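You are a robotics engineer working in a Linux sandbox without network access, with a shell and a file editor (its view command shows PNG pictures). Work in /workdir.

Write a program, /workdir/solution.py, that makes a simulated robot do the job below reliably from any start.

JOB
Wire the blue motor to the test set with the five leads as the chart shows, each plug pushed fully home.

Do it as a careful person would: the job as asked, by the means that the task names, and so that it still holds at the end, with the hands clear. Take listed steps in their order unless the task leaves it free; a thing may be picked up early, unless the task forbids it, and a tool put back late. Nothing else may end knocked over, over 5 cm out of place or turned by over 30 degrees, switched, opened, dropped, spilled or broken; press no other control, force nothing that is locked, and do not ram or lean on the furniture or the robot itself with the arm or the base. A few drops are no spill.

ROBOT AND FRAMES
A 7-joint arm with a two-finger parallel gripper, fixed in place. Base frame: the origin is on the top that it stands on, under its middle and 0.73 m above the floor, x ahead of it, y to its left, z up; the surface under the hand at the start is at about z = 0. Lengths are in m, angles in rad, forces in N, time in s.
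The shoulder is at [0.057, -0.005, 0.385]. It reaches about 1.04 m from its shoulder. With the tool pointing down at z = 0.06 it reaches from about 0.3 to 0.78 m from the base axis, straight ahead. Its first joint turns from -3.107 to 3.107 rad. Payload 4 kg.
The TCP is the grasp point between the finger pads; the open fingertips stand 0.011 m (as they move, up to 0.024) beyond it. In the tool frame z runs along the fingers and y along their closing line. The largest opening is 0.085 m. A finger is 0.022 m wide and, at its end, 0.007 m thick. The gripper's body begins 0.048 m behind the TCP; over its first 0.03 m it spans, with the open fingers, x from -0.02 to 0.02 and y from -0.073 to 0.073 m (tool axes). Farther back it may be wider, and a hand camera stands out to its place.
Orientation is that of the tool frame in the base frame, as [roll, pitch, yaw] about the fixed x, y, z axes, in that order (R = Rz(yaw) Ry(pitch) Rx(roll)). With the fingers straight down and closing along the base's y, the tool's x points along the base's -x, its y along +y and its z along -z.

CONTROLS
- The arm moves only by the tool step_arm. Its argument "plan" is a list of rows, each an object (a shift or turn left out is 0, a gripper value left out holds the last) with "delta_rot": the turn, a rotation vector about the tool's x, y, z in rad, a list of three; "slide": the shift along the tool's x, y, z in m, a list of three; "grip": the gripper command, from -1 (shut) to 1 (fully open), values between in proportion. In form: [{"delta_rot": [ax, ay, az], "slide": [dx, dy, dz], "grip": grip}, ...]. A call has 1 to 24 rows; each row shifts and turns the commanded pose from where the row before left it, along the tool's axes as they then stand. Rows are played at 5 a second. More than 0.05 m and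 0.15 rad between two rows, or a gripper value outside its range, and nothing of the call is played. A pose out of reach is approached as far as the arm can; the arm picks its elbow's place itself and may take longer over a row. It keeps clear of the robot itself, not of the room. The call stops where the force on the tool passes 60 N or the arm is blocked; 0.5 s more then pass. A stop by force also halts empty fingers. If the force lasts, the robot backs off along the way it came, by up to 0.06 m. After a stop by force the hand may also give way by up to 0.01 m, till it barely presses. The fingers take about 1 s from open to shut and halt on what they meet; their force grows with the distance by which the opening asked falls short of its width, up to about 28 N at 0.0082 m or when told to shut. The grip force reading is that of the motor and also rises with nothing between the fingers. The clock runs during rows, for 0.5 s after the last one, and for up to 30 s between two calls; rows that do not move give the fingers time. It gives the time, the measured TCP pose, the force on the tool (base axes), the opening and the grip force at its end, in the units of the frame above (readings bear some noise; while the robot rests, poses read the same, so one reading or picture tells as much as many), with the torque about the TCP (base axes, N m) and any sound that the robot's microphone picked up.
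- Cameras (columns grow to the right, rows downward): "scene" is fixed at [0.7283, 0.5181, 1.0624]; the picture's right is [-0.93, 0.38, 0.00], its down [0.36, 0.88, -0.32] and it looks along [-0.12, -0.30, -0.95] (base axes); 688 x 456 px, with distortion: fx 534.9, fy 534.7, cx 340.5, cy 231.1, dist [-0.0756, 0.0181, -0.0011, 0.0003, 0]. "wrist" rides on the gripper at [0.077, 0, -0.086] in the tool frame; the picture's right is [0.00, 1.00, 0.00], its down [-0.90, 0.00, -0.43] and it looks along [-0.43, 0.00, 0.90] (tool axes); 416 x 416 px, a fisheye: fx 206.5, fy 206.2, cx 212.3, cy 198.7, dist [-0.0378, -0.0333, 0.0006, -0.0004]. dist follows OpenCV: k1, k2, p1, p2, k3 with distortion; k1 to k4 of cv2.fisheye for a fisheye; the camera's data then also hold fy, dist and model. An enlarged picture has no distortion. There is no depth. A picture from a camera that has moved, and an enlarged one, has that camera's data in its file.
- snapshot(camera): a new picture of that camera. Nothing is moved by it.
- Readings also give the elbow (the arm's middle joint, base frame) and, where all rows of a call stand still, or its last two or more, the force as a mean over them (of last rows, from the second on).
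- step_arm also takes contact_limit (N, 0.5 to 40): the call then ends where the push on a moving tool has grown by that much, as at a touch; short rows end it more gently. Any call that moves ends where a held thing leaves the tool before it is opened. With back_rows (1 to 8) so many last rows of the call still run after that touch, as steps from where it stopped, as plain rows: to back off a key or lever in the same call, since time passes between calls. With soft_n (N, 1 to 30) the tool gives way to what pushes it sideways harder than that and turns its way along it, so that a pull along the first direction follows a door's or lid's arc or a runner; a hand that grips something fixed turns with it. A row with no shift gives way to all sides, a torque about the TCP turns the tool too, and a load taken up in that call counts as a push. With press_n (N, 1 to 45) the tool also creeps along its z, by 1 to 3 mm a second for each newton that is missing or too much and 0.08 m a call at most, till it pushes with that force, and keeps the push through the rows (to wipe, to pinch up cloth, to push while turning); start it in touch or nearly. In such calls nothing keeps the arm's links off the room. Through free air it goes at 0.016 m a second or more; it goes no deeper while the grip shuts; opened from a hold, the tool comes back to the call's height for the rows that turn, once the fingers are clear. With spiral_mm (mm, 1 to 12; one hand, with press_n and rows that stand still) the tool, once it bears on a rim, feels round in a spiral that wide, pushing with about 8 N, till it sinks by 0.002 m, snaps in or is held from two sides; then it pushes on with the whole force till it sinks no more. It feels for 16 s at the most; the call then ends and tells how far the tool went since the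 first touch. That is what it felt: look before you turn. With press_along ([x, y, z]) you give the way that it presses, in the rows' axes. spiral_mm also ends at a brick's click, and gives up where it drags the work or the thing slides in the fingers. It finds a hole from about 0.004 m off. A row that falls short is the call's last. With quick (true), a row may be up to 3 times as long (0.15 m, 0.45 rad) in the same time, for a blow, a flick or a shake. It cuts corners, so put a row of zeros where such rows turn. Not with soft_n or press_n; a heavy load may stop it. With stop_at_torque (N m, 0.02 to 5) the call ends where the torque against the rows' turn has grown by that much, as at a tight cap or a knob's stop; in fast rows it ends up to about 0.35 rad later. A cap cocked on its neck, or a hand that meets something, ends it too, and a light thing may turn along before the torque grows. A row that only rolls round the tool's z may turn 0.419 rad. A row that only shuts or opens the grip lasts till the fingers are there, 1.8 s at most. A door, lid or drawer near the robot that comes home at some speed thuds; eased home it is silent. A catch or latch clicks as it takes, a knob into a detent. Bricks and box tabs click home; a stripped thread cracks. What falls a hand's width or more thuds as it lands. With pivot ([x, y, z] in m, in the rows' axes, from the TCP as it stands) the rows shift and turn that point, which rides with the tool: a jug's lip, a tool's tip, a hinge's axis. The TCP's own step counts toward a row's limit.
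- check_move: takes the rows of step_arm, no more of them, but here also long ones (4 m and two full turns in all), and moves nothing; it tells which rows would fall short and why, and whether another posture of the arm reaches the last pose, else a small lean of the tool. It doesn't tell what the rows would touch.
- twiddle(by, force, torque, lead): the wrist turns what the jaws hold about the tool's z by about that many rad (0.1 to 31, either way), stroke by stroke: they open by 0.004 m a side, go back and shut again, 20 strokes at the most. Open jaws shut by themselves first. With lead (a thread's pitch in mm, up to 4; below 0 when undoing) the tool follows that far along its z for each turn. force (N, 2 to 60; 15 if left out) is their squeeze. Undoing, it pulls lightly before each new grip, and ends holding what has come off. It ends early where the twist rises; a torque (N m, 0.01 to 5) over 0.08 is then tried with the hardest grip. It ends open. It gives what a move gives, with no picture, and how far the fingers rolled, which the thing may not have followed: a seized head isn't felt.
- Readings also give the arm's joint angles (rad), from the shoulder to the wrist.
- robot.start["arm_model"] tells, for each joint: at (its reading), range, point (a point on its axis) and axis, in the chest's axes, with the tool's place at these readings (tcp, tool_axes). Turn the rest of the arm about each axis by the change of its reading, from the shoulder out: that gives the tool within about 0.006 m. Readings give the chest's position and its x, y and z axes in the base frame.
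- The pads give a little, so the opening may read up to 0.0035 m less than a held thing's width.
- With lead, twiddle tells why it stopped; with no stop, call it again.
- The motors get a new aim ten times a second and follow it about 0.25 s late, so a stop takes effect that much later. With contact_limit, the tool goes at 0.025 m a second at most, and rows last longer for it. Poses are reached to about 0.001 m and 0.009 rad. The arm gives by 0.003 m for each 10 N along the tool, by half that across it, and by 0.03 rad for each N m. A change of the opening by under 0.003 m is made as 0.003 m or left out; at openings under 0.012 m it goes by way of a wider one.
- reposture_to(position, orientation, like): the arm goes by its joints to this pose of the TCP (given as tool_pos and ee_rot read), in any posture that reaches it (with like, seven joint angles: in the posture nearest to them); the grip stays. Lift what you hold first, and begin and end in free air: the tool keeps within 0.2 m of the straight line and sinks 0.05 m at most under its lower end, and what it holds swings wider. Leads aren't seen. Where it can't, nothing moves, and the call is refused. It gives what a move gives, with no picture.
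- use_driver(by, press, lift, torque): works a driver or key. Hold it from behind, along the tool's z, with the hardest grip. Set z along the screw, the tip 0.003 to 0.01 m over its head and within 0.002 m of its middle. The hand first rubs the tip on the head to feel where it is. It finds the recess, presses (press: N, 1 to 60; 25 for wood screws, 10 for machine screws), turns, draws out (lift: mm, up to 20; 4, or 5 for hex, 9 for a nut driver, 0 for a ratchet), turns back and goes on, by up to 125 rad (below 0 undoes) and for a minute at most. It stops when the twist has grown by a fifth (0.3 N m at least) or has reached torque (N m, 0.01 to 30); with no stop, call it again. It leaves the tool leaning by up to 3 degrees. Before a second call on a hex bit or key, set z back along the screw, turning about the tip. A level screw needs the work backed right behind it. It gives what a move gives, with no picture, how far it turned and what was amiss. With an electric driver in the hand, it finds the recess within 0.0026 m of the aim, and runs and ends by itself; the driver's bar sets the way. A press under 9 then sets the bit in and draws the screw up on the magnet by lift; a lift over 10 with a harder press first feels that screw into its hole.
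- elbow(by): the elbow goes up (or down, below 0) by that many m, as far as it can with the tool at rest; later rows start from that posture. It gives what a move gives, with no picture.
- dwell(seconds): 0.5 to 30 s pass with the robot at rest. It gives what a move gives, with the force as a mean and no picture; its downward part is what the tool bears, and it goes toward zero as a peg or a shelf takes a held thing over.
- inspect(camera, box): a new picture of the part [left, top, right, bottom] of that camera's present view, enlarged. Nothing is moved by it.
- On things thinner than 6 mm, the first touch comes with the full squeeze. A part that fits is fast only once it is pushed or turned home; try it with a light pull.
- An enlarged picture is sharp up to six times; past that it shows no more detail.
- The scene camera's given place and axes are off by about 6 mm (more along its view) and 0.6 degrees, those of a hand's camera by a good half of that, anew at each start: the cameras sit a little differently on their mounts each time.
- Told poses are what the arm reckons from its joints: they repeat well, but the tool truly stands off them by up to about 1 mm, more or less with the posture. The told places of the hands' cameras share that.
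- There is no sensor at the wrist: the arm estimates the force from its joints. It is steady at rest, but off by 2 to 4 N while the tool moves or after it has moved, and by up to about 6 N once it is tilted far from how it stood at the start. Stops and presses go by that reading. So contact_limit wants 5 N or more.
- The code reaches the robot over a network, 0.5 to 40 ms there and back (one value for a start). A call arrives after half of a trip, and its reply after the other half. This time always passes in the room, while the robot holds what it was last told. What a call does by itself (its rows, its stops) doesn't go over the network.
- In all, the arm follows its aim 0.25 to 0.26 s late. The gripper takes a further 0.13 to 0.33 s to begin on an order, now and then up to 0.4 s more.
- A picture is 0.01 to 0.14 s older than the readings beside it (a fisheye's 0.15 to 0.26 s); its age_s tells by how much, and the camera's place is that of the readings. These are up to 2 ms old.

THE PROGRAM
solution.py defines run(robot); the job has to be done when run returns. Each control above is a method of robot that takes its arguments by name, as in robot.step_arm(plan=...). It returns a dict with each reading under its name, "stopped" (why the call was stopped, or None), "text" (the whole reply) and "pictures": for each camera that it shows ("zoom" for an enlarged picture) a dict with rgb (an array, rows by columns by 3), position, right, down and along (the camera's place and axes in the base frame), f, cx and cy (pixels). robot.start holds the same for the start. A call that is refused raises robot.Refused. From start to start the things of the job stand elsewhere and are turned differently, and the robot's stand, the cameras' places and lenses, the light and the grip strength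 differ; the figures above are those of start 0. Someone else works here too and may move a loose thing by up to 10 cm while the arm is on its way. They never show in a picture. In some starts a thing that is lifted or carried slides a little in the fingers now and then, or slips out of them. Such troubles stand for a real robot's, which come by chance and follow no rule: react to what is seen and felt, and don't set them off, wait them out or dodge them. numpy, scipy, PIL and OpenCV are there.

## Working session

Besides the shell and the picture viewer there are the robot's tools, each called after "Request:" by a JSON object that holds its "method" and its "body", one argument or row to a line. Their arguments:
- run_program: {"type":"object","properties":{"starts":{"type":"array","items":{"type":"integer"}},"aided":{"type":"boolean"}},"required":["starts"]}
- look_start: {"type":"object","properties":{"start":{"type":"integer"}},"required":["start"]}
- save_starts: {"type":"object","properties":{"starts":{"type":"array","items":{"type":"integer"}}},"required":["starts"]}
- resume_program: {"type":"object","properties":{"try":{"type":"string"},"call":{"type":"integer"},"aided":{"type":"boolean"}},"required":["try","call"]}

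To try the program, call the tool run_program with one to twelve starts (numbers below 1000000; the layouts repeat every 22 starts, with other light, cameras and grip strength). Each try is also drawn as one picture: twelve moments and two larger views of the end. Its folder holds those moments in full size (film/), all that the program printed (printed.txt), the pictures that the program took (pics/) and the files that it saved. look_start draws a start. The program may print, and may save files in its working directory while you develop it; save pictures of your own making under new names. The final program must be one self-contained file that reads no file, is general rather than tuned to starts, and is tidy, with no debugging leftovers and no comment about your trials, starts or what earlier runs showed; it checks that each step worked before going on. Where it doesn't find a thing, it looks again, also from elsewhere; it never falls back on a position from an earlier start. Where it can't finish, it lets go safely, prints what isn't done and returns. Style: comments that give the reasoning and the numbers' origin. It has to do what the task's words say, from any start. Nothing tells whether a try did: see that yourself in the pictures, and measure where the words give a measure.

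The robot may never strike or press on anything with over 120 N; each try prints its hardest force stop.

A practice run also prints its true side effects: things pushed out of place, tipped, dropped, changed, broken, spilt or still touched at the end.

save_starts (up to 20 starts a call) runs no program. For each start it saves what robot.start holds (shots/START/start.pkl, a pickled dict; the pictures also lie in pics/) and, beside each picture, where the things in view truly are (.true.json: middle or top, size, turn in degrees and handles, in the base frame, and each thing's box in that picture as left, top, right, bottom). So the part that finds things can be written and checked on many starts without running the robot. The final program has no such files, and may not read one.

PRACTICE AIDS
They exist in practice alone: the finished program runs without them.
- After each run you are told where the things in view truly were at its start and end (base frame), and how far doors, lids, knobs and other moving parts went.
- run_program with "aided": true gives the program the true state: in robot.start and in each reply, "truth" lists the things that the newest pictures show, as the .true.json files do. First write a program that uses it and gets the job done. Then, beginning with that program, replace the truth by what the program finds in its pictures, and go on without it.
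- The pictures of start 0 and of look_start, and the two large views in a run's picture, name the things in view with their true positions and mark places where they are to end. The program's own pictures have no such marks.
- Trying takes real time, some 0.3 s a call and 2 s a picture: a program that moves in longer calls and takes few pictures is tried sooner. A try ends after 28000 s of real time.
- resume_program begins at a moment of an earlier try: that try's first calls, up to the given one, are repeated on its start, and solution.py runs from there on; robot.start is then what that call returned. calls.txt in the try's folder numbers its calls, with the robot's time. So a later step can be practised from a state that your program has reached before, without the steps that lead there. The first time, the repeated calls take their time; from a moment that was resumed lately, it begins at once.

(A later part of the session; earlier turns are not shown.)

View /workdir/v/m.png

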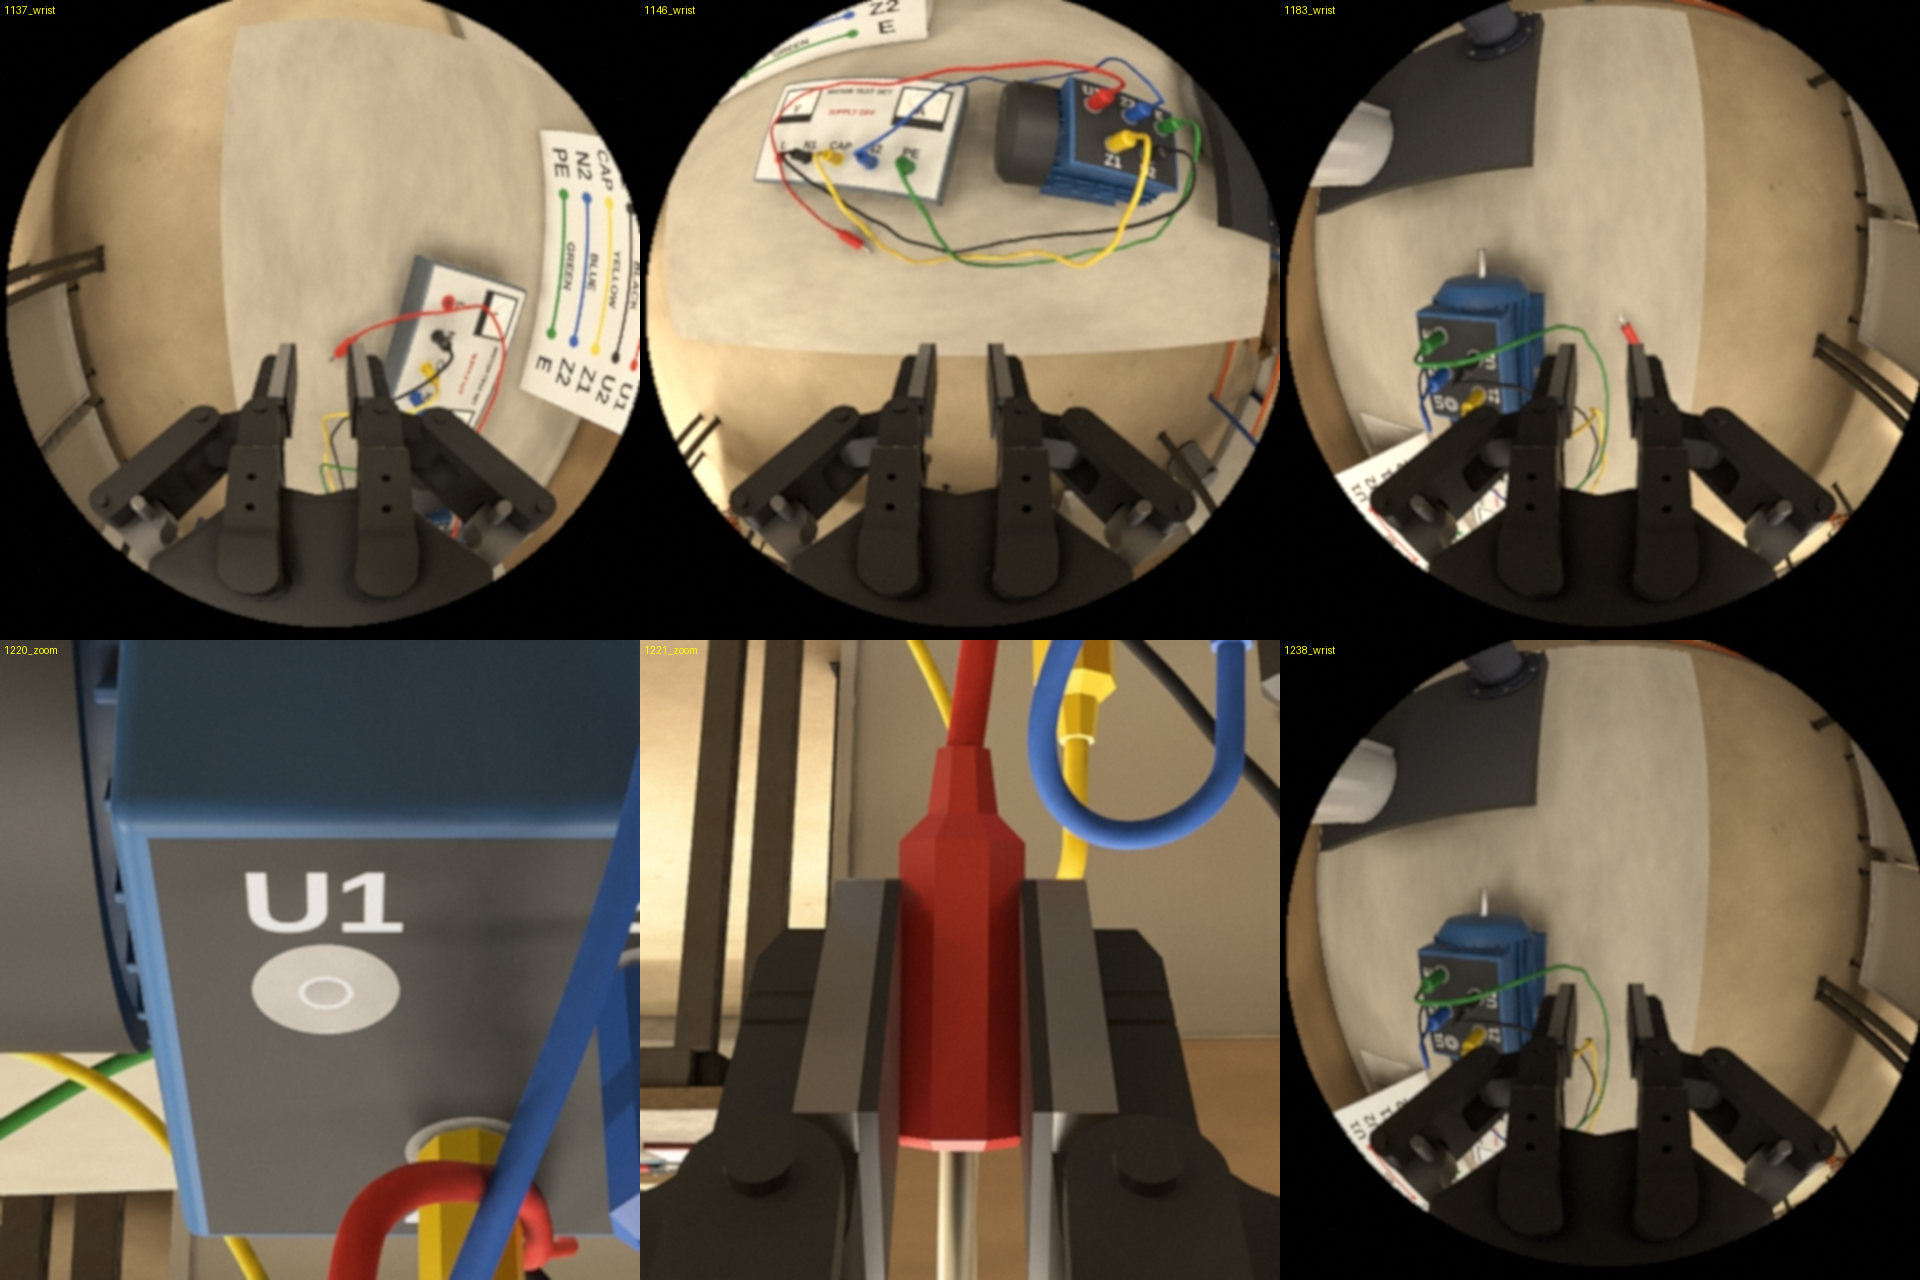

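```bash
cd /workdir; sed -n 1,340p src/e_job.py
```

```text
# ---------------------------------------------------------------- the job

HOVER = 0.045           # height above a grip for the last look
LOOK_GAP = 0.04         # the fingers leave the plug and its surroundings in view
ROOM = 0.004            # between hand and device, twice the error of their poses
HIGH = PIN + 0.095      # height above a seat at which the pin passes over the arches of seated cables
OVER = PIN + 0.06       # height above a seat from which the rings are measured
RUN_UP = 0.025          # how far behind its socket a plug comes down
BACK_OFF = frame((0, 0, -0.04))     # along the fingers, this takes the pads off a seated plug


class Grip:
    """A way to take a lying plug, or a piece of its cable.

    The pads meet it `back` behind its front face, tilted by `tilt` toward the camera's
    side (the pin's, unless `flip`) and rolled by `roll` about the plug.  They open to
    `gap`, and their lowest corner comes down to `floor` above the bench.
    """

    def __init__(self, back, gap, tilt=np.pi / 2 - SLANT, roll=0.0, flip=False, floor=0.0):
        self.back, self.gap, self.tilt, self.roll, self.flip, self.floor = back, gap, tilt, roll, flip, floor

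    def pose(self, plug):
        sink = (plug[2, 3] - self.floor - (self.gap / 2 + PAD_THICK) * abs(np.sin(self.roll))) / np.cos(self.roll)
        # The plug's axis cuts a chord off the pad's lowest corner; its middle is the grip point.
        slope = np.tan(max(self.tilt, 1e-3))
        ahead = (min(sink / slope, 2 * PAD_HALF) - sink * slope) / 2
        point = np.array([-PAD_HALF, 0, TIP_Z]) + turn([0, -self.tilt, 0]) @ (ahead, 0, -sink)
        rotation = turn(plug[:3, 2] * self.roll) @ hand_rotation(bearing(plug[:3, 2]) + np.pi * self.flip, self.tilt)
        return frame(apply(plug, (0, 0, -self.back)) - rotation @ point, rotation)

    def along(self):
        """The stretch of the plug beside which the pads are lower than a cable's top."""
        reach = 0.0055 if self.tilt > 0.5 else PAD_HALF
        return -self.back + np.linspace(-reach, reach, 12)

    def lands_free(self, plug):
        """Whether the pads come down on bare bench, and shut without catching a cable."""
        across = np.arange(plug.pose[2, 3] + 0.0025, self.gap / 2 + PAD_THICK + 0.0005, 0.001)
        return plug.view.clutter(plug.pose, np.r_[across, -across], self.along(), but=plug.colour) < 0.85

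    def is_crossed(self, plug):
        """Whether another cable lies across the plug just there."""
        return plug.view.clutter(plug.pose, (-0.003, 0.0, 0.003), self.along(), but=plug.colour) > 0.85


# Grips from which a plug can go straight into its socket.  Nearer than 0.018 m to the
# front the pads would meet the panel, farther than 0.024 m they would leave the body.
FINE_GRIPS = [Grip(back, gap) for gap in (0.022, 0.018) for back in (0.021, 0.024, 0.018)]
# Grips that only serve to move a plug to a bare spot, the best first.  A tilt adds reach,
# a roll leans the hand off a device, and a floor keeps the pads above cables.
TILTS = ((0, False), (20, False), (0, True), (20, True), (35, False), (10, False), (48, False), (35, True))
BODY_GRIPS = [Grip(back, 0.018, rad(tilt), rad(roll), flip, floor)
              for rolls, floor in (((0,), 0.0), ((12, -12), 0.0), ((0,), 0.0045))
              for tilt, flip in TILTS for back in (0.015, 0.023, 0.008) for roll in rolls if tilt <= 35 or not floor]
# A hand that stands askew to the plug gets past a corner.  The plug is then 0.028 m across,
# and the pads either turn it straight or hold it by its ends.
ASKEW = rad(30)
ASKEW_GRIPS = [Grip(0.012, 0.034, rad(tilt), rad(roll)) for tilt, roll in ((0, 0), (20, 0), (12, 0), (30, 0), (0, 12), (0, -12))]
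CABLE_GRIPS = [Grip(0.0, 0.013, rad(tilt), flip=flip) for tilt, flip in TILTS[:5]]


class Wiring(Cell):
    def __init__(self, robot):
        super().__init__(robot)
        self.trail = []         # while a lead is held: the poses that lead back to where it lay
        self.misses = []        # tool poses of grips that didn't work

    def has_missed(self, pose):
        return any(distance < 0.007 and angle < 0.2 for distance, angle in (apart(pose, miss) for miss in self.misses))

    def tether_allows(self, colour, points, length):
        """Whether the points are in reach of that much cable from the lead's seated plug, if it has one."""
        tops = [apply(device.socket(name), UP * (BODY + TAPER)) for device in self.devices
                for name, wired in device.wired.items() if wired == colour]
        # The bends at both ends and round the devices take up 0.08 m.
        return np.all([np.linalg.norm(points - top, axis=-1) < length - 0.08 for top in tops], axis=0)

    def is_overhung(self, points):
        """Whether wired leads hang over the points.  They would close over a hand there, and hook it as it rose."""
        u, v, _ = self.on_bench(points).T
        motor, test_set = (self.on_bench(device.pose[:3, 3]) for device in self.devices)
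        return (bool(set(self.motor.wired.values()) & set(self.test_set.wired.values()))
                & (u > motor[0] - 0.03) & (u < test_set[0] + 0.03) & (v < max(motor[1], test_set[1]) + 0.15))

    def is_fenced_in(self, plug):
        """Whether a wired lead is seen to pass before the plug, or within 0.025 m of it."""
        strip = self.bench @ frame(self.on_bench(plug.middle))
        points = apply(strip, list(itertools.product(np.arange(-0.025, 0.026, 0.002), np.arange(-0.025, 0.1, 0.002), [0])))
        return any(self.overview.picture.sample(points[None], self.overview.solid[colour])[0][self.overview.sees(points)].max(initial=0) > 0.5
                   for colour in set(self.motor.wired.values()) & set(self.test_set.wired.values()))

    def neighbours_clear(self, grip, plug):
        """The least distance from the hand, in the grip's pose, to other loose plugs."""
        boxes = [box for other in self.loose if np.linalg.norm(other.middle - plug[:3, 3]) < 0.15
                 for box in other.boxes()]
        return hand_clearance(boxes, [grip.pose(plug)], grip.gap).min() if boxes else 1.0

    def descent(self, grip, plug):
        """The way down to a grip and the hand's least distance to the devices on it."""
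        pose = grip.pose(plug)
        way = [aloft(pose), shifted(pose, UP * HOVER), pose]
        boxes = self.obstacles()
        return way, min(hand_clearance(boxes, in_steps(way[0], way[1:2]), LOOK_GAP).min(),
                        hand_clearance(boxes, in_steps(way[1], way[2:], step=0.015), grip.gap).min())

    def is_feasible(self, grip, piece, least=ROOM):
        way, room = self.descent(grip, piece.pose)
        return room > least and self.arm.best_merit(way, self.obstacles() + [BENCH]) > 0

    def seats(self, device, socket, held):
        """The plug's poses at home, with the tool's, in which the hand clears seated plugs.

        The hand always leans back: at the front or sides its camera would hook a cable.
        """
        for lean in rad([-90, -75, -105, -60, -120, -45]):
            home = device.socket(socket) @ frame(rotation=hand_rotation(lean, 0))
            seat = home @ inverse(held)
            way = in_steps(shifted(seat, UP * OVER), [seat, seat @ BACK_OFF], step=0.01)
            if hand_clearance(self.obstacles() + [BENCH], way, 0.02).min() > 0.001:
                yield lean, seat

    def sweep(self, device, seat, run_up=RUN_UP):
        """Two poses with the pin just clear of the panel, behind the socket and before it.

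        Seated cables arch over their neighbours, and would get pinched under a plug that
        came straight down.  Coming from behind, the plug pushes them away to the front.
        """
        def at(v, z=PIN + 0.0015):
            return shifted(seat, UP * z + device.pose[:3, 1] * v)

        def is_free(v):
            return hand_clearance(self.obstacles(), [at(v), at(v, OVER)], 0.013).min() > 0.003

        return [at([0.0, *itertools.takewhile(is_free, side)][-1]) for side in (-np.arange(0.01, run_up + 0.001, 0.0075), [0.009])]

    def run_in(self, device, seat):
        """The way to above a seat; the plug comes in from the front, trailing its cable."""
        front, behind = shifted(seat, UP * HIGH + device.pose[:3, 1] * 0.09), self.sweep(device, seat)[0]
        return [front, raised_to(behind, front[2, 3]), raised_to(behind, seat[2, 3] + OVER)]

    def carries(self, lift, device, seat, held):
        """Ways that begin with the poses of the lift and end above a seat."""
        front, *rest = self.run_in(device, seat)
        for swing, rise in ((0.5, 0.6), (0.2, 0.85), (0.0, 0.85), (0.2, 1.2)):
            middle = frame(blend(lift[-1], front, 0.6)[:3, 3], blend(lift[-1], front, swing)[:3, :3])
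            middle[2, 3] = lift[-1][2, 3] + rise * (front[2, 3] - lift[-1][2, 3])
            way = [*lift, middle, front, *rest]
            poses = in_steps(way[0], way[1:], step=0.02)
            tips = np.array([apply(pose @ held, (0, 0, PIN)) for pose in poses])
            if min(hand_clearance(self.obstacles(), poses, 0.013).min(), clearance(self.obstacles(), tips).min()) > 0.003:
                yield way

    def routes(self, grip, plug, device, socket, rearing=0.0):
        """Whole ways from a grip to the socket, each with the hand's lean there and the carry.

        The plug may first rear up by an angle.  A cable that lies across its own then slides
        off, instead of being scooped up by the arch that forms behind an upright plug.
        """
        start = grip.pose(plug)
        held = inverse(start) @ plug
        lift = [plug @ frame((up, 0, -back), turn([0, part * rearing, 0])) @ inverse(held)
                for up, back, part in (((0.015, 0, 0), (0.08, 0.01, 0.6), (0.16, 0.06, 1)) if rearing else [(0.03, 0, 0)])]
        for lean, seat in self.seats(device, socket, held):
            for carry in itertools.islice(self.carries(lift, device, seat, held), 2):
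                yield [start] + carry + [self.sweep(device, seat)[0], seat, seat @ BACK_OFF], lean, carry

    def rearings(self, plug):
        """The angles by which a plug may rear up, the best first; not where a cable would slide off the bench."""
        behind = np.arange(-0.15, -BODY, 0.002)
        is_overlaid = self.overview.clutter(plug.pose, np.linspace(-0.012, 0.012, 13), behind, but=plug.colour) > 0.5
        is_inland = self.on_bench(apply(plug.pose, behind[:, None] * UP))[:, 1].max() < -0.07
        return rad([25, 15, 0] if is_overlaid and is_inland else [0])

    def approach(self, lead_in, routes):
        """Go to the start of `lead_in` in a posture that does for it and one of the routes; returns that, or None."""
        for least in (0.55, 0.3, 0.0):
            for route in routes:
                if self.arm.travel(lead_in + route[0], self.obstacles() + [BENCH], least):
                    return route
        return None

    def take(self, plug, device, socket):
        """Take a plug where it lies, if it can go straight to its socket from there.

        Returns its pose in the hand, the hand's lean at the socket and the carry, or None.
        """
        def suits(grip):
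            # A neighbour that is brushed by a millimetre just rolls aside.
            return (grip.lands_free(plug) and not grip.is_crossed(plug) and not self.has_missed(grip.pose(plug.pose))
                    and self.neighbours_clear(grip, plug.pose) > -0.001 and self.descent(grip, plug.pose)[1] > 0.005)

        grip = next(filter(suits, FINE_GRIPS), None)
        for rearing in self.rearings(plug) if grip else ():
            route = self.approach(self.descent(grip, plug.pose)[0], list(self.routes(grip, plug.pose, device, socket, rearing)))
            if route:
                self.debug(*(("rear", np.degrees(rearing).round()) if rearing else ("rings",)))
                return self.pick_up(self.look_again(plug, grip), grip), *route[1:]
        self.debug("noroute" if grip else "nogrip", [(int(g.lands_free(plug)), int(g.is_crossed(plug)), round(1000 * self.neighbours_clear(g, plug.pose)), round(1000 * self.descent(g, plug.pose)[1])) for g in FINE_GRIPS[3:4]])
        return None

    def look_again(self, plug, grip):
        """From above the plug: go down till the camera is close, and return the plug's exact pose."""
        self.arm.open_to(LOOK_GAP)
        self.arm.move([shifted(grip.pose(plug.pose), UP * HOVER)])
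        self.arm.rest()
        view = self.close_view(plug)
        pose = fit_outline(view.picture, plug.pose)
        if view.shows_body(plug.colour, pose):
            return pose
        if not hidden(view.picture.pose[:3, 3], apply(plug.pose, [(0, 0, 0), (0, 0, -BODY)]), self.obstacles()).any():
            raise Trouble(f"the {plug.colour} plug is not where it was")
        self.debug("blind")
        return plug.pose        # something hides it from here, so the look from aloft has to do

    def shut_on(self, piece, grip):
        """From just above a plug or a piece of cable: go down and shut.  Returns its pose in the hand."""
        arm, pose = self.arm, grip.pose(piece)
        # A touch on the bench fixes the plug's depth in the pads better than the told pose does.
        arm.attempt([shifted(pose, -UP * (0.0 if grip.floor else 0.004))], step=0.004, contact_limit=7)
        if arm.pose[2, 3] - pose[2, 3] > 0.0028:
            raise Trouble("the fingers landed on something")
        arm.open_to(0)
        self.trail = [arm.pose]
        if not -0.002 < arm.gap - 2 * piece[2, 3] < (0.017 if grip in ASKEW_GRIPS else 0.002):
            raise Trouble("the fingers didn't get the lead alone")
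        return inverse(pose) @ piece

    def pick_up(self, piece, grip):
        arm, pose = self.arm, grip.pose(piece)
        self.misses.append(pose)
        arm.open_to(grip.gap)
        arm.move([shifted(pose, UP * 0.03)])
        arm.settle_at(shifted(pose, UP * 0.016))
        held = self.shut_on(piece, grip)
        self.misses.pop()
        return held

    def carry(self, way):
        self.trail += way
        self.arm.move(way, step=0.025, angle=0.1)

    def lower(self, pose):
        self.arm.attempt([shifted(pose, UP * 0.001)], step=0.005, contact_limit=7)

    def let_go(self):
        self.arm.open_to(min(self.arm.gap + 0.009, FULL_GAP))
        self.trail = []
        self.arm.attempt([shifted(self.arm.pose, UP * 0.03)], step=0.015)

    def bare_spots(self, plug, device, socket):
        """Poses near the plug from which it could go straight to its socket, the best first."""
        way_out = bearing(self.bench[:3, 0]) + (np.pi if device is self.motor else 0)
        shifts = np.arange(-0.2, 0.201, 0.01)
        trials = np.array(list(itertools.product(shifts, shifts, rad([0, 15, -15, 30, -30]))))
        fronts = apply(flat_frame(*plug.pose[:3, 3], way_out), trials * (1, 1, 0))
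        pins = np.c_[np.cos(way_out + trials[:, 2]), np.sin(way_out + trials[:, 2]), np.zeros(len(trials))]
        # The pads need 0.02 m to each side of the body, the pin and the tail half as much.
        along, need = np.array([(0.012, 0.01), (-0.008, 0.017), (-0.02, 0.021), (-0.032, 0.019), (-0.05, 0.008)]).T
        points = fronts[:, None] + along[:, None] * pins[:, None]
        spare = (self.overview.bare_radius(points, plug.colour) - need).min(1)
        inland = -self.on_bench(points)[..., 1].max(1)
        # Sideways is best: forward drags the cable, and back lays it in loops.  But a plug that is
        # turned springs back unless the bend behind it is drawn out.  Every grip reaches from 0.33 to 0.76 m.
        ahead = trials[:, 0] - 0.08 * np.clip(abs(wrap(plug.yaw - way_out)) - rad(25), 0, 1)
        radius = np.linalg.norm(fronts, axis=1)
        merit = (np.minimum(spare, 0.012) - 0.08 * np.hypot(1.2 * ahead, trials[:, 1]) - 0.008 * np.abs(trials[:, 2])
                 + 0.15 * np.minimum(inland, 0.09) - 0.05 * np.abs(radius - np.clip(radius, 0.33, 0.76)))
        # A lead that is loose at both ends may slide off the bench if its slack bulges over the edge.
        is_fast = any(plug.colour in each.wired.values() for each in self.devices)
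        slack = 0.2 if is_fast else -self.on_bench(plug.middle)[1] - 0.02
        allowed = ((spare > -0.003) & (inland > 0.045) & (trials[:, 0] > -slack) & ~self.is_overhung(fronts)
                   & self.tether_allows(plug.colour, points[:, -1], CABLE_LENGTH)
                   & (np.hypot(*trials[:, :2].T) + 0.05 * np.abs(trials[:, 2]) > 0.015))
        grip, judged = FINE_GRIPS[0], []
        for i in np.flatnonzero(allowed)[np.argsort(-merit[allowed])]:
            spot = lying_plug(*fronts[i, :2], way_out + trials[i, 2])
            if (all(np.linalg.norm(fronts[i] - other) > 0.035 for other in judged)
                    and hand_clearance(self.obstacles(), [grip.pose(spot)], grip.gap).min() > 0.015):
                judged.append(fronts[i])
                if any(self.arm.best_merit(way, self.obstacles() + [BENCH]) > 0.25
                       for way, _, _ in self.routes(grip, spot, device, socket)):
                    yield spot

    @staticmethod
    def body_holds(plug):
        """Ways to take a plug: each is a grip, what it takes, and how far that lies behind the plug's front."""
        turned = [Plug(plug.colour, after(plug.pose, np.eye(6)[3] * yaw), plug.likeness, plug.view) for yaw in (ASKEW, -ASKEW)]
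        return [(grip, plug, 0.0) for grip in BODY_GRIPS] + [(grip, piece, 0.0) for grip in ASKEW_GRIPS for piece in turned]

    def holds(self, plug, sure_only=False):
        """Ways to take a lead in order to move its plug, the surest first."""
        @functools.lru_cache(maxsize=None)
        def risk(hold):
            grip, piece, back = hold
            tight = max(0.0, 1 - self.descent(grip, piece.pose)[1] / ROOM)
            return (max(0.0, 0.001 - self.neighbours_clear(grip, piece.pose)) / 0.001 + 3 * grip.is_crossed(piece)
                    + (1 + 2.5 * grip.tilt if grip.floor else 3 * (not grip.lands_free(piece)))
                    + 4 * self.has_missed(grip.pose(piece.pose)) + (5 * back + (back / 0.13) ** 2) * (1 + grip.tilt)
                    + 1.5 * (grip in ASKEW_GRIPS) + (1 + 2 * tight if tight else 0)
                    + 3 * grip.tilt * self.is_overhung(plug.middle))

        def feasible(hold):
            return self.is_feasible(*hold[:2], least=0.0005)

        holds = sorted(self.body_holds(plug), key=risk)
        yield from filter(feasible, [hold for hold in holds if risk(hold) < 2])
        if sure_only:
            return
        holds = [hold for hold in holds if risk(hold) >= 2]
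        holds += [(grip, piece, back) for back, piece in self.look_along(plug)[1::2] for grip in CABLE_GRIPS
                  if not self.is_overhung(piece.pose[:3, 3])]
        yield from filter(feasible, sorted(holds, key=risk))

    def moves(self, plug, spots):
        """Pairs of a hold and a spot.  As a last resort the plug is only shifted, which takes less reach."""
        holds, again = itertools.tee(self.holds(plug))
        yield from ((hold, spot) for hold in holds for spot in spots)
        yield from ((hold, lying_plug(*spot[:2, 3], hold[1].yaw)) for hold in again for spot in spots)

    def way_aside(self, grip, piece, back, spot):
        """The way on which a hold brings its plug to the spot, or None."""
        start, end = grip.pose(piece.pose), grip.pose(spot @ frame((piece.pose[2, 3] - spot[2, 3], 0, -back)))
        if back:
            # Hanging by its cable the plug touches down pin first, and is laid as the hand goes back.
            over = shifted(end, UP * (back + PIN) + spot[:3, 2] * (back + PIN))
            way = [shifted(start, UP * 0.02), raised_to(blend(start, over, 0.5), over[2, 3] + 0.015),
                   shifted(over, UP * 0.01), shifted(end, UP * 0.015), end]
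            ways = [way] if self.tether_allows(piece.colour, over[:3, 3], CABLE_LENGTH + 0.06 - back) else []
        else:
            # The last bit goes pin first, which lays the cable straight behind the plug.
            before = shifted(end, UP * 0.025 - spot[:3, 2] * 0.02)
            ways = [[shifted(start, UP * 0.025), before, shifted(end, UP * 0.01), end],
                    [aloft(start), aloft(before), before, shifted(end, UP * 0.01), end]]
        least = min(ROOM, self.descent(grip, piece.pose)[1] - 0.001)
        return next((way for way in ways
                     if hand_clearance(self.obstacles(), in_steps(way[0], way, step=0.02), grip.gap).min() > least), None)
```

```bash
cd /workdir; sed -n 340,668p src/e_job.py
```

```text
    @staticmethod
    def pivot(grip, spot):
        """Poses from a grip on the plug at the spot to the first fine grip, with the pads just off the bench."""
        stages = np.linspace(*[(each.back, each.gap, each.tilt, each.roll) for each in (grip, FINE_GRIPS[0])], 4)
        return [shifted(Grip(*stage).pose(spot), UP * 0.002) for stage in stages[1:]]

    def regrip(self, grip, spot):
        """Change to a fine grip.  The pads stay round the plug, or its cable would swing it back."""
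        fine, before = FINE_GRIPS[0], None
        for _ in range(5):
            self.arm.open_to(0.017)
            self.arm.move(self.pivot(grip, spot))
            meant = self.shut_on(spot, fine)
            slip = (inverse(meant) @ self.held_pose(meant)[0])[2, 3]
            self.debug("slip", round(slip * 1000, 1))
            if -0.0028 < slip < 0.0035:
                return meant
            # A bent cable walks the plug by about the same way each time that the pads open.
            found = spot @ frame(UP * slip)
            walk = 0.0 if before is None else (inverse(before) @ found)[2, 3]
            grip, spot, before = fine, found @ frame(UP * 0.8 * walk), found
        raise Trouble("the cable keeps drawing the plug out of the pads")

    def take_aside(self, plug, device, socket, may_spring):
        """Move a plug to a bare spot.  Returns as take() does; None if the plug had to be let go there.

        If its cable may make it spring back, the holds that needn't let go of it come first.
        """
        spots = list(itertools.islice(self.bare_spots(plug, device, socket), 4))
        firm = itertools.product(itertools.islice(self.holds(plug, sure_only=True), 9 * may_spring), spots[:2])
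        for may_let_go, moves in ((False, firm), (True, self.moves(plug, spots))):
            for (grip, piece, back), spot in moves:
                down, way = self.descent(grip, piece.pose)[0], self.way_aside(grip, piece, back, spot)
                if not way:
                    continue
                route = None if piece is not plug or grip.flip else self.approach(
                    down + way + self.pivot(grip, spot), list(self.routes(FINE_GRIPS[0], spot, device, socket))[:3])
                if route or may_let_go and self.arm.travel(down + way, self.obstacles() + [BENCH]):
                    self.debug("rough", vars(grip), self.on_bench([plug.pose[:3, 3], piece.pose[:3, 3], spot[:3, 3]])[:, :2].round(2).tolist())
                    self.pick_up(self.look_again(plug, grip) if piece is plug else piece.pose, grip)
                    self.carry(way[:-1])
                    self.lower(way[-1])
                    if route:
                        self.trail = [way[-1]]
                        return self.regrip(grip, spot), *route[1:]
                    self.let_go()
                    return None
        raise OutOfReach(f"there is no way to get at the {plug.colour} plug")

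    def rakes(self, plug):
        """Ways on which the shut fingers come down behind a plug and draw it into the open."""
        def openness(points):
            # Inside a radius of 0.33 m the arm has to fold too tightly for most grips.
            return clearance(boxes, points) + 0.5 * np.minimum(np.linalg.norm(points, axis=-1), 0.33)

        boxes = self.obstacles()
        towards = bearing(self.bench[:3, 1]) + rad(np.arange(0, 360, 20))
        outs = np.c_[np.cos(towards), np.sin(towards), np.zeros(len(towards))]
        corners = np.array([(x, y, TIP_Z) for x in (-PAD_HALF, PAD_HALF) for y in (-PAD_THICK, PAD_THICK)])
        # The hand shows its narrow side to what is in the way.  It draws the plug's middle
        # away from that, or else its front a longer way along it.
        for back, stroke, sides in ((0.02, 0.035, (180, 0)), (0.006, 0.065, (90, -90, 60, -60))):
            point = apply(plug.pose, (0, 0, -back)) * (1, 1, 0)
            gain = openness(point + stroke * outs) - openness(point)
            # A lean takes the hand off the obstacle, and a slant adds reach.
            for slant, i, lean, side, behind in itertools.product(
                    rad([0, 12, -12, 25, -25, 40, -40]), [i for i in np.argsort(-gain)[:5] if gain[i] > 0.015],
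                    rad([0, 15, 30, 40]), rad(sides), (0.01, 0.013, 0.017, 0.022, 0.027)):
                rotation = turn(outs[i] * slant) @ turn(np.cross(UP, outs[i]) * lean) @ hand_rotation(towards[i] + side, 0)
                tips = corners @ rotation.T
                lead = tips @ (0.1 * outs[i] - UP)
                corner = tips[lead > lead.max() - 0.001].mean(0)        # the lowest of the leading edge
                start = frame(point - behind * outs[i] - corner, rotation)
                way = [aloft(start), shifted(start, UP * 0.02), start, shifted(start, outs[i] * (behind + stroke))]
                if (hand_clearance(boxes, [start], 0.0).min() > 0.003
                        and hand_clearance(plug.boxes(), in_steps(way[1], way[2:3], step=0.004), 0.0).min() > 0.0015
                        and hand_clearance(boxes, in_steps(way[0], way, step=0.015), 0.0).min() > 0.003):
                    yield way

    def rake(self, plug):
        """Draw out a plug that lies too near to something for any grip; False if it doesn't, or can't be."""
        if any(self.is_feasible(grip, piece) for grip, piece, _ in self.body_holds(plug) if not grip.floor):
            return False
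        arm = self.arm
        for way in self.rakes(plug):
            if not self.has_missed(way[2]) and arm.travel(way, self.obstacles() + [BENCH]):
                self.misses.append(way[2])
                arm.open_to(0)
                arm.move(way[1:2])
                arm.settle_at(way[1])
                arm.attempt([shifted(way[2], -UP * 0.003)], step=0.004, contact_limit=7)
                height = arm.pose[2, 3] - way[2][2, 3]
                self.debug("rake", round(height, 4), self.on_bench(plug.middle)[:2].round(2).tolist())
                # It clears the bench by 0.001 m; if it has landed on the lead, it bears on that by as much.
                lift = UP * (height + (0.001 if height < 0.003 else -0.001))
                arm.attempt([shifted(pose, lift) for pose in way[2:]], step=0.005, contact_limit=15)
                return True
        return False

    def held_pose(self, meant):
        """The plug's pose in the hand as the camera sees it now, how well that fits, and the picture."""
        plug = self.arm.pose @ meant
        picture = self.enlarge(apply(plug, plug_patch((-0.012, 0.012), (-BODY - 0.014, PIN + 0.008))))
        plug, fit = fit_held(picture, plug)
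        return inverse(self.arm.pose) @ plug, fit, picture

    def remeasure(self, device, socket):
        """Correct the device's pose by its free rings, seen in the posture in which the plug goes in."""
        free = sorted(device.free_sockets(),
                      key=lambda name: np.linalg.norm(np.subtract(device.sockets[name], device.sockets[socket])))[:3]
        picture, rings = self.read_rings(device, 0.005, free)
        if not rings and len(free) < 3:     # cables may hide the last ones; the pin will tell
            self.debug("norings")
            return
        slack = np.array([0.003, 0.003, 0.0005, 0.001, 0.001, 0.005])
        pose, misfit = fit_panel(picture, device, rings, slack) if rings else (None, np.inf)
        if misfit > 0.0004:
            device.may_have_moved = True
            raise Trouble(f"the sockets of the {device.name} are not where they were")
        self.debug("rings", list(rings), device.socket(socket), pose @ frame((*device.sockets[socket], 0)))
        device.pose = pose

    def enter(self, device, seat, run_up):
        """Put the pin into the hole, and tell whether it went in; `seat` is the tool's pose with the plug home."""
        arm, sweep = self.arm, self.sweep(device, seat, run_up)
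        if not arm.attempt([shifted(sweep[0], UP * 0.004)], step=0.005, contact_limit=15):
            return False
        arm.attempt(sweep, step=0.005, contact_limit=8)
        # The hole takes a pin from 0.0015 m off, and the camera is least sure along its view, which
        # runs along v.  The pin hops from place to place, since dragging it would swing the plug.
        for u, v in ((0, 0), (0, 0.002), (0, -0.002), (0.0018, 0), (-0.0018, 0), (0, 0.004), (0, -0.004)):
            over = shifted(seat, device.pose[:3, :3] @ (u, v, PIN + 0.002))
            arm.settle_at(over)
            # The pin slides in for 0.009 m against 6 N at most, so more force means it is on the rim.
            arm.attempt([shifted(over, -UP * 0.01)], step=0.002, contact_limit=10)
            depth = PIN + seat[2, 3] - arm.pose[2, 3]
            self.debug("hop", round(depth * 1000, 1))
            if depth > 0.003:
                return True
            arm.attempt([raised_to(arm.pose, over[2, 3])], step=0.004)
        return False

    def push_home(self):
        """Push the entered plug till its catch snaps, and tell whether it did."""
        arm, start = self.arm, self.arm.pose
        # The catch takes about 18 N, and the outstretched arm gives by up to 0.015 m under 30 N.
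        arm.attempt([shifted(start, -UP * 0.032)], step=0.002, contact_limit=28)
        self.debug("push", "snap" in arm.sounds, round((arm.pose[2, 3] - start[2, 3]) * 1000, 1))
        # In giving, the arm also presses sideways, which can wedge the pin.  Small circles free it.
        for radius, force in ((0.001, 25), (0.0018, 28), (0.0012, 33)):
            if "snap" in arm.sounds or arm.pose[2, 3] < start[2, 3] - 0.014:
                break
            circle = [shifted(arm.pose, radius * np.array([np.cos(part), np.sin(part), 0])) for part in rad(np.arange(0, 360, 45))]
            arm.play(arm.rows([arm.pose] + circle + [arm.pose]), press_n=force, press_along=(start[:3, :3].T @ -UP).tolist())
            self.debug("circle", "snap" in arm.sounds, round((arm.pose[2, 3] - start[2, 3]) * 1000, 1), arm.force.tolist())
        return "snap" in arm.sounds

    def bottoms(self):
        """Press the snapped plug onto the panel, and tell whether it feels hard there."""
        arm = self.arm
        # At a stop the hand gives way, and can draw the plug back by 0.002 m.  So the last push
        # has no stop, and is eased off before the fingers open.
        for force in (20, 4):
            before = arm.pose
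            arm.play([{}] * 3, press_n=force, press_along=(before[:3, :3].T @ -UP).tolist())
            self.debug("pressed", round(arm.pose[2, 3] * 1000, 1), round(arm.force[2]), arm.sounds.count("snap"))
        # That lets it rise by 0.0004 m at most, but on a pinched cable by 0.0007 m or more.
        return arm.pose[2, 3] - before[2, 3] < 0.00055

    def draw_out(self, seat):
        """Draw the pin straight out; never so hard that the device, of 50 N, comes along."""
        arm = self.arm
        arm.attempt([shifted(arm.pose, UP * 0.002)], step=0.002)
        drawn = arm.attempt([raised_to(arm.pose, seat[2, 3] + PIN + 0.012)], step=0.003, contact_limit=30)
        self.debug("drawn", drawn, arm.force.tolist(), arm.gap)
        return drawn and arm.gap > 0.011

    def leave_in(self, colour, device, socket):
        self.arm.open_to(0.022)
        self.trail, device.wired[socket] = [], colour
        self.arm.attempt([self.arm.pose @ BACK_OFF], step=0.02)

    def back_up(self, device, seat):
        """Go to where the plug comes down for another attempt, and return the run-up from there."""
        # At the motor, the plug's own cable can carry a tall arch back and drop it behind the pin.
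        # That slips off if the plug goes higher, and comes down behind the terminal box.
        run_up, height = (0.07, HIGH + 0.03) if device is self.motor else (RUN_UP, OVER)
        over = raised_to(self.sweep(device, seat, run_up)[0], seat[2, 3] + OVER)
        self.arm.move([raised_to(pose, seat[2, 3] + height) for pose in (self.arm.pose, over)] + [over], step=0.02)
        return run_up

    def wire(self, colour, device, socket, meant, lean, carry):
        """Take the plug in the hand to its socket and push it home; `meant` is its pose in the hand."""
        arm, run_up, leaning = self.arm, RUN_UP, frame(rotation=hand_rotation(lean, 0))
        self.carry(carry)
        for attempt in range(3):
            if attempt:
                run_up = self.back_up(device, device.socket(socket) @ leaning @ inverse(meant))
            arm.rest()
            self.remeasure(device, socket)
            held, fit, picture = self.held_pose(meant)
            self.debug("over", round(np.degrees(rotvec((inverse(meant) @ held)[:3, :3])[1]), 1), round(fit, 1), meant, held)
            if not attempt and is_draped(picture, arm.pose @ held, colour):
                self.debug("draped")
                continue
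            # The hand makes up for the plug's swing, so that the pin goes in upright.
            seat = device.socket(socket) @ leaning @ inverse(held)
            # A plug with all its rims in sight fits by 4 or more.
            if fit < 2.5 or apart(meant, held)[1] > rad(15) or hand_clearance(self.obstacles(), [seat], 0.013).min() < -0.001:
                raise Trouble("the plug has slid in the fingers")
            arm.sounds = ""
            # If it feels soft time after time, it is the device that gives.
            is_home = self.enter(device, seat, run_up) and self.push_home() and (self.bottoms() or attempt == 2)
            if is_home or not self.draw_out(seat):
                self.leave_in(colour, device, socket)
                if not is_home:     # either its catch holds it after all, or it has slipped out of the fingers
                    self.check_sockets(device)
                return
        arm.move([raised_to(arm.pose, carry[-1][2, 3]), carry[-1]], step=0.02)
        device.may_have_moved = True
        raise Trouble("the plug doesn't go home")

    def hauls(self, device, socket):
        """Ways to unplug a lead, lift it and lay it along the front of the bench, toward the other device.

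        Each is the way to the grip, the way up, the way down, and what wire() needs to put the plug back.
        """
        outward = 1 if device is self.test_set else -1
        along, u = bearing(self.bench[:3, 0]), self.on_bench(device.pose[:3, 3])[0]
        for height, span, beyond, twist in itertools.product((0.58, 0.52), (0.61, 0.53), (0.1, 0.03, -0.04), rad([90, 60, 30])):
            # The loose plug touches down 0.09 m from the edge, clear of the wired leads.
            foot = apply(self.bench, (u + outward * beyond, -0.09, 0))
            spot = lying_plug(*(foot - outward * span * self.bench[:3, 0])[:2], along + np.pi * (outward > 0))
            end = FINE_GRIPS[0].pose(spot)
            held = inverse(end) @ spot
            top = frame(foot + UP * height, hand_rotation(along - np.pi / 2 - outward * twist, 0)) @ inverse(held)
            down = [shifted(end, UP * 0.08 - spot[:3, 2] * 0.1), shifted(end, UP * 0.015 - spot[:3, 2] * 0.01), end]
            if hand_clearance(self.obstacles(), in_steps(top, down), 0.022).min() > 0.01:
                for lean, seat in self.seats(device, socket, held):
                    run_in = self.run_in(device, seat)
                    yield ([aloft(seat @ BACK_OFF), seat @ BACK_OFF, seat], [shifted(seat, UP * HIGH), run_in[0], top],
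                           down, (held, lean, run_in))

    def lay_afresh(self, colour, device, socket):
        """Bring a lead's loose plug into the open by lifting the lead from its seated end till it dangles."""
        arm = self.arm
        self.rise()
        del device.wired[socket]
        hauls = [(sum(haul[:3], []), haul) for haul in self.hauls(device, socket)]
        haul = self.approach([], hauls)
        device.wired[socket] = colour
        if not haul:
            raise Trouble(f"the {colour} lead can't be laid afresh")
        (_, before, seat), up, down, way_back = haul[1]
        arm.open_to(0.022)
        arm.move([before])
        arm.attempt([seat], step=0.005, contact_limit=12)
        arm.open_to(0)
        if abs(arm.gap - 2 * PLUG_RADIUS) > 0.002 or not self.draw_out(seat):
            self.leave_in(colour, device, socket)
            raise Trouble(f"the {colour} plug doesn't come out")
        del device.wired[socket]
        self.trail = down[::-1]
        # A free lead weighs under 1 N; the limit is set by the force reading's drift.
        if not arm.attempt(up, step=0.005, angle=0.02, contact_limit=14) and arm.gap > 0.011:
            self.wire(colour, device, socket, *way_back)
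            raise Trouble(f"the {colour} lead is caught")
        arm.move(down[:-1], step=0.02, angle=0.08)
        self.lower(down[-1])
        self.let_go()

    def recover(self):
        """Take a lead that is still held back to where it lay, and free the hand."""
        arm = self.arm
        if self.trail and arm.gap > 0.002:
            trail = self.trail[:1] + in_steps(self.trail[0], self.trail[1:], step=0.01)
            nearest = int(np.argmin([apart(arm.pose, pose)[0] for pose in trail]))
            if nearest < 2 or arm.attempt(trail[nearest - 1:0:-1], step=0.005, angle=0.03, contact_limit=18):
                self.lower(trail[0])
            self.let_go()
        self.trail = []
        self.rise()

    def connect(self, colour, device, socket, failures, is_last_resort):
        """One attempt to get a plug of that colour into the socket, or at least nearer to that."""
        if device.may_have_moved:
            self.find_again(device)
        plug = self.find_plug(colour, device)
        is_overhung = self.is_overhung(plug.middle)
        if is_overhung and self.is_fenced_in(plug) and not is_last_resort:
            raise OutOfReach(f"the {colour} plug lies under the wired leads")
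        # An overhung plug is first moved into the open, unless its cable keeps drawing it back.
        taken = (not is_overhung or failures >= 3) and self.take(plug, device, socket)
        if not taken and not self.rake(plug):
            taken = self.take_aside(plug, device, socket, may_spring=failures % 2 == 1)
        if taken:
            self.wire(colour, device, socket, *taken)

    def trouble_in(self, step, *arguments):
        """Do a step.  If it goes wrong, free the hand and return the trouble; otherwise None."""
        try:
            step(*arguments)
        except Trouble as trouble:
            self.debug("TROUBLE", trouble)
            self.recover()
            return trouble
        return None

    def wire_lead(self, colour):
        # The test set comes first, as its lower panel takes up too little cable to drag the other plug.
        ends, failures, dead_ends = list(zip((self.test_set, self.motor), CHART[colour])), 0, 0
        for _ in range(18):
            open_ends = [(device, socket) for device, socket in ends if socket not in device.wired]
            if not open_ends or dead_ends >= 5:
                return
            self.debug("=====", colour, open_ends[0][0].name)
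            trouble = self.trouble_in(self.connect, colour, *open_ends[0], failures, dead_ends >= 2)
            failures = 0 if open_ends[0][1] in open_ends[0][0].wired else failures + 1
            if isinstance(trouble, OutOfReach) or failures >= 7:
                failures, dead_ends = 0, dead_ends + 1
                if len(open_ends) == 1 and dead_ends < 5:
                    self.debug("afresh")
                    self.trouble_in(self.lay_afresh, colour, *next(end for end in ends if end not in open_ends))
                # Either way the other end has the next turn.
                ends = open_ends[::-1] if len(open_ends) == 2 else ends

    def debug(self, *a):
        pass
```

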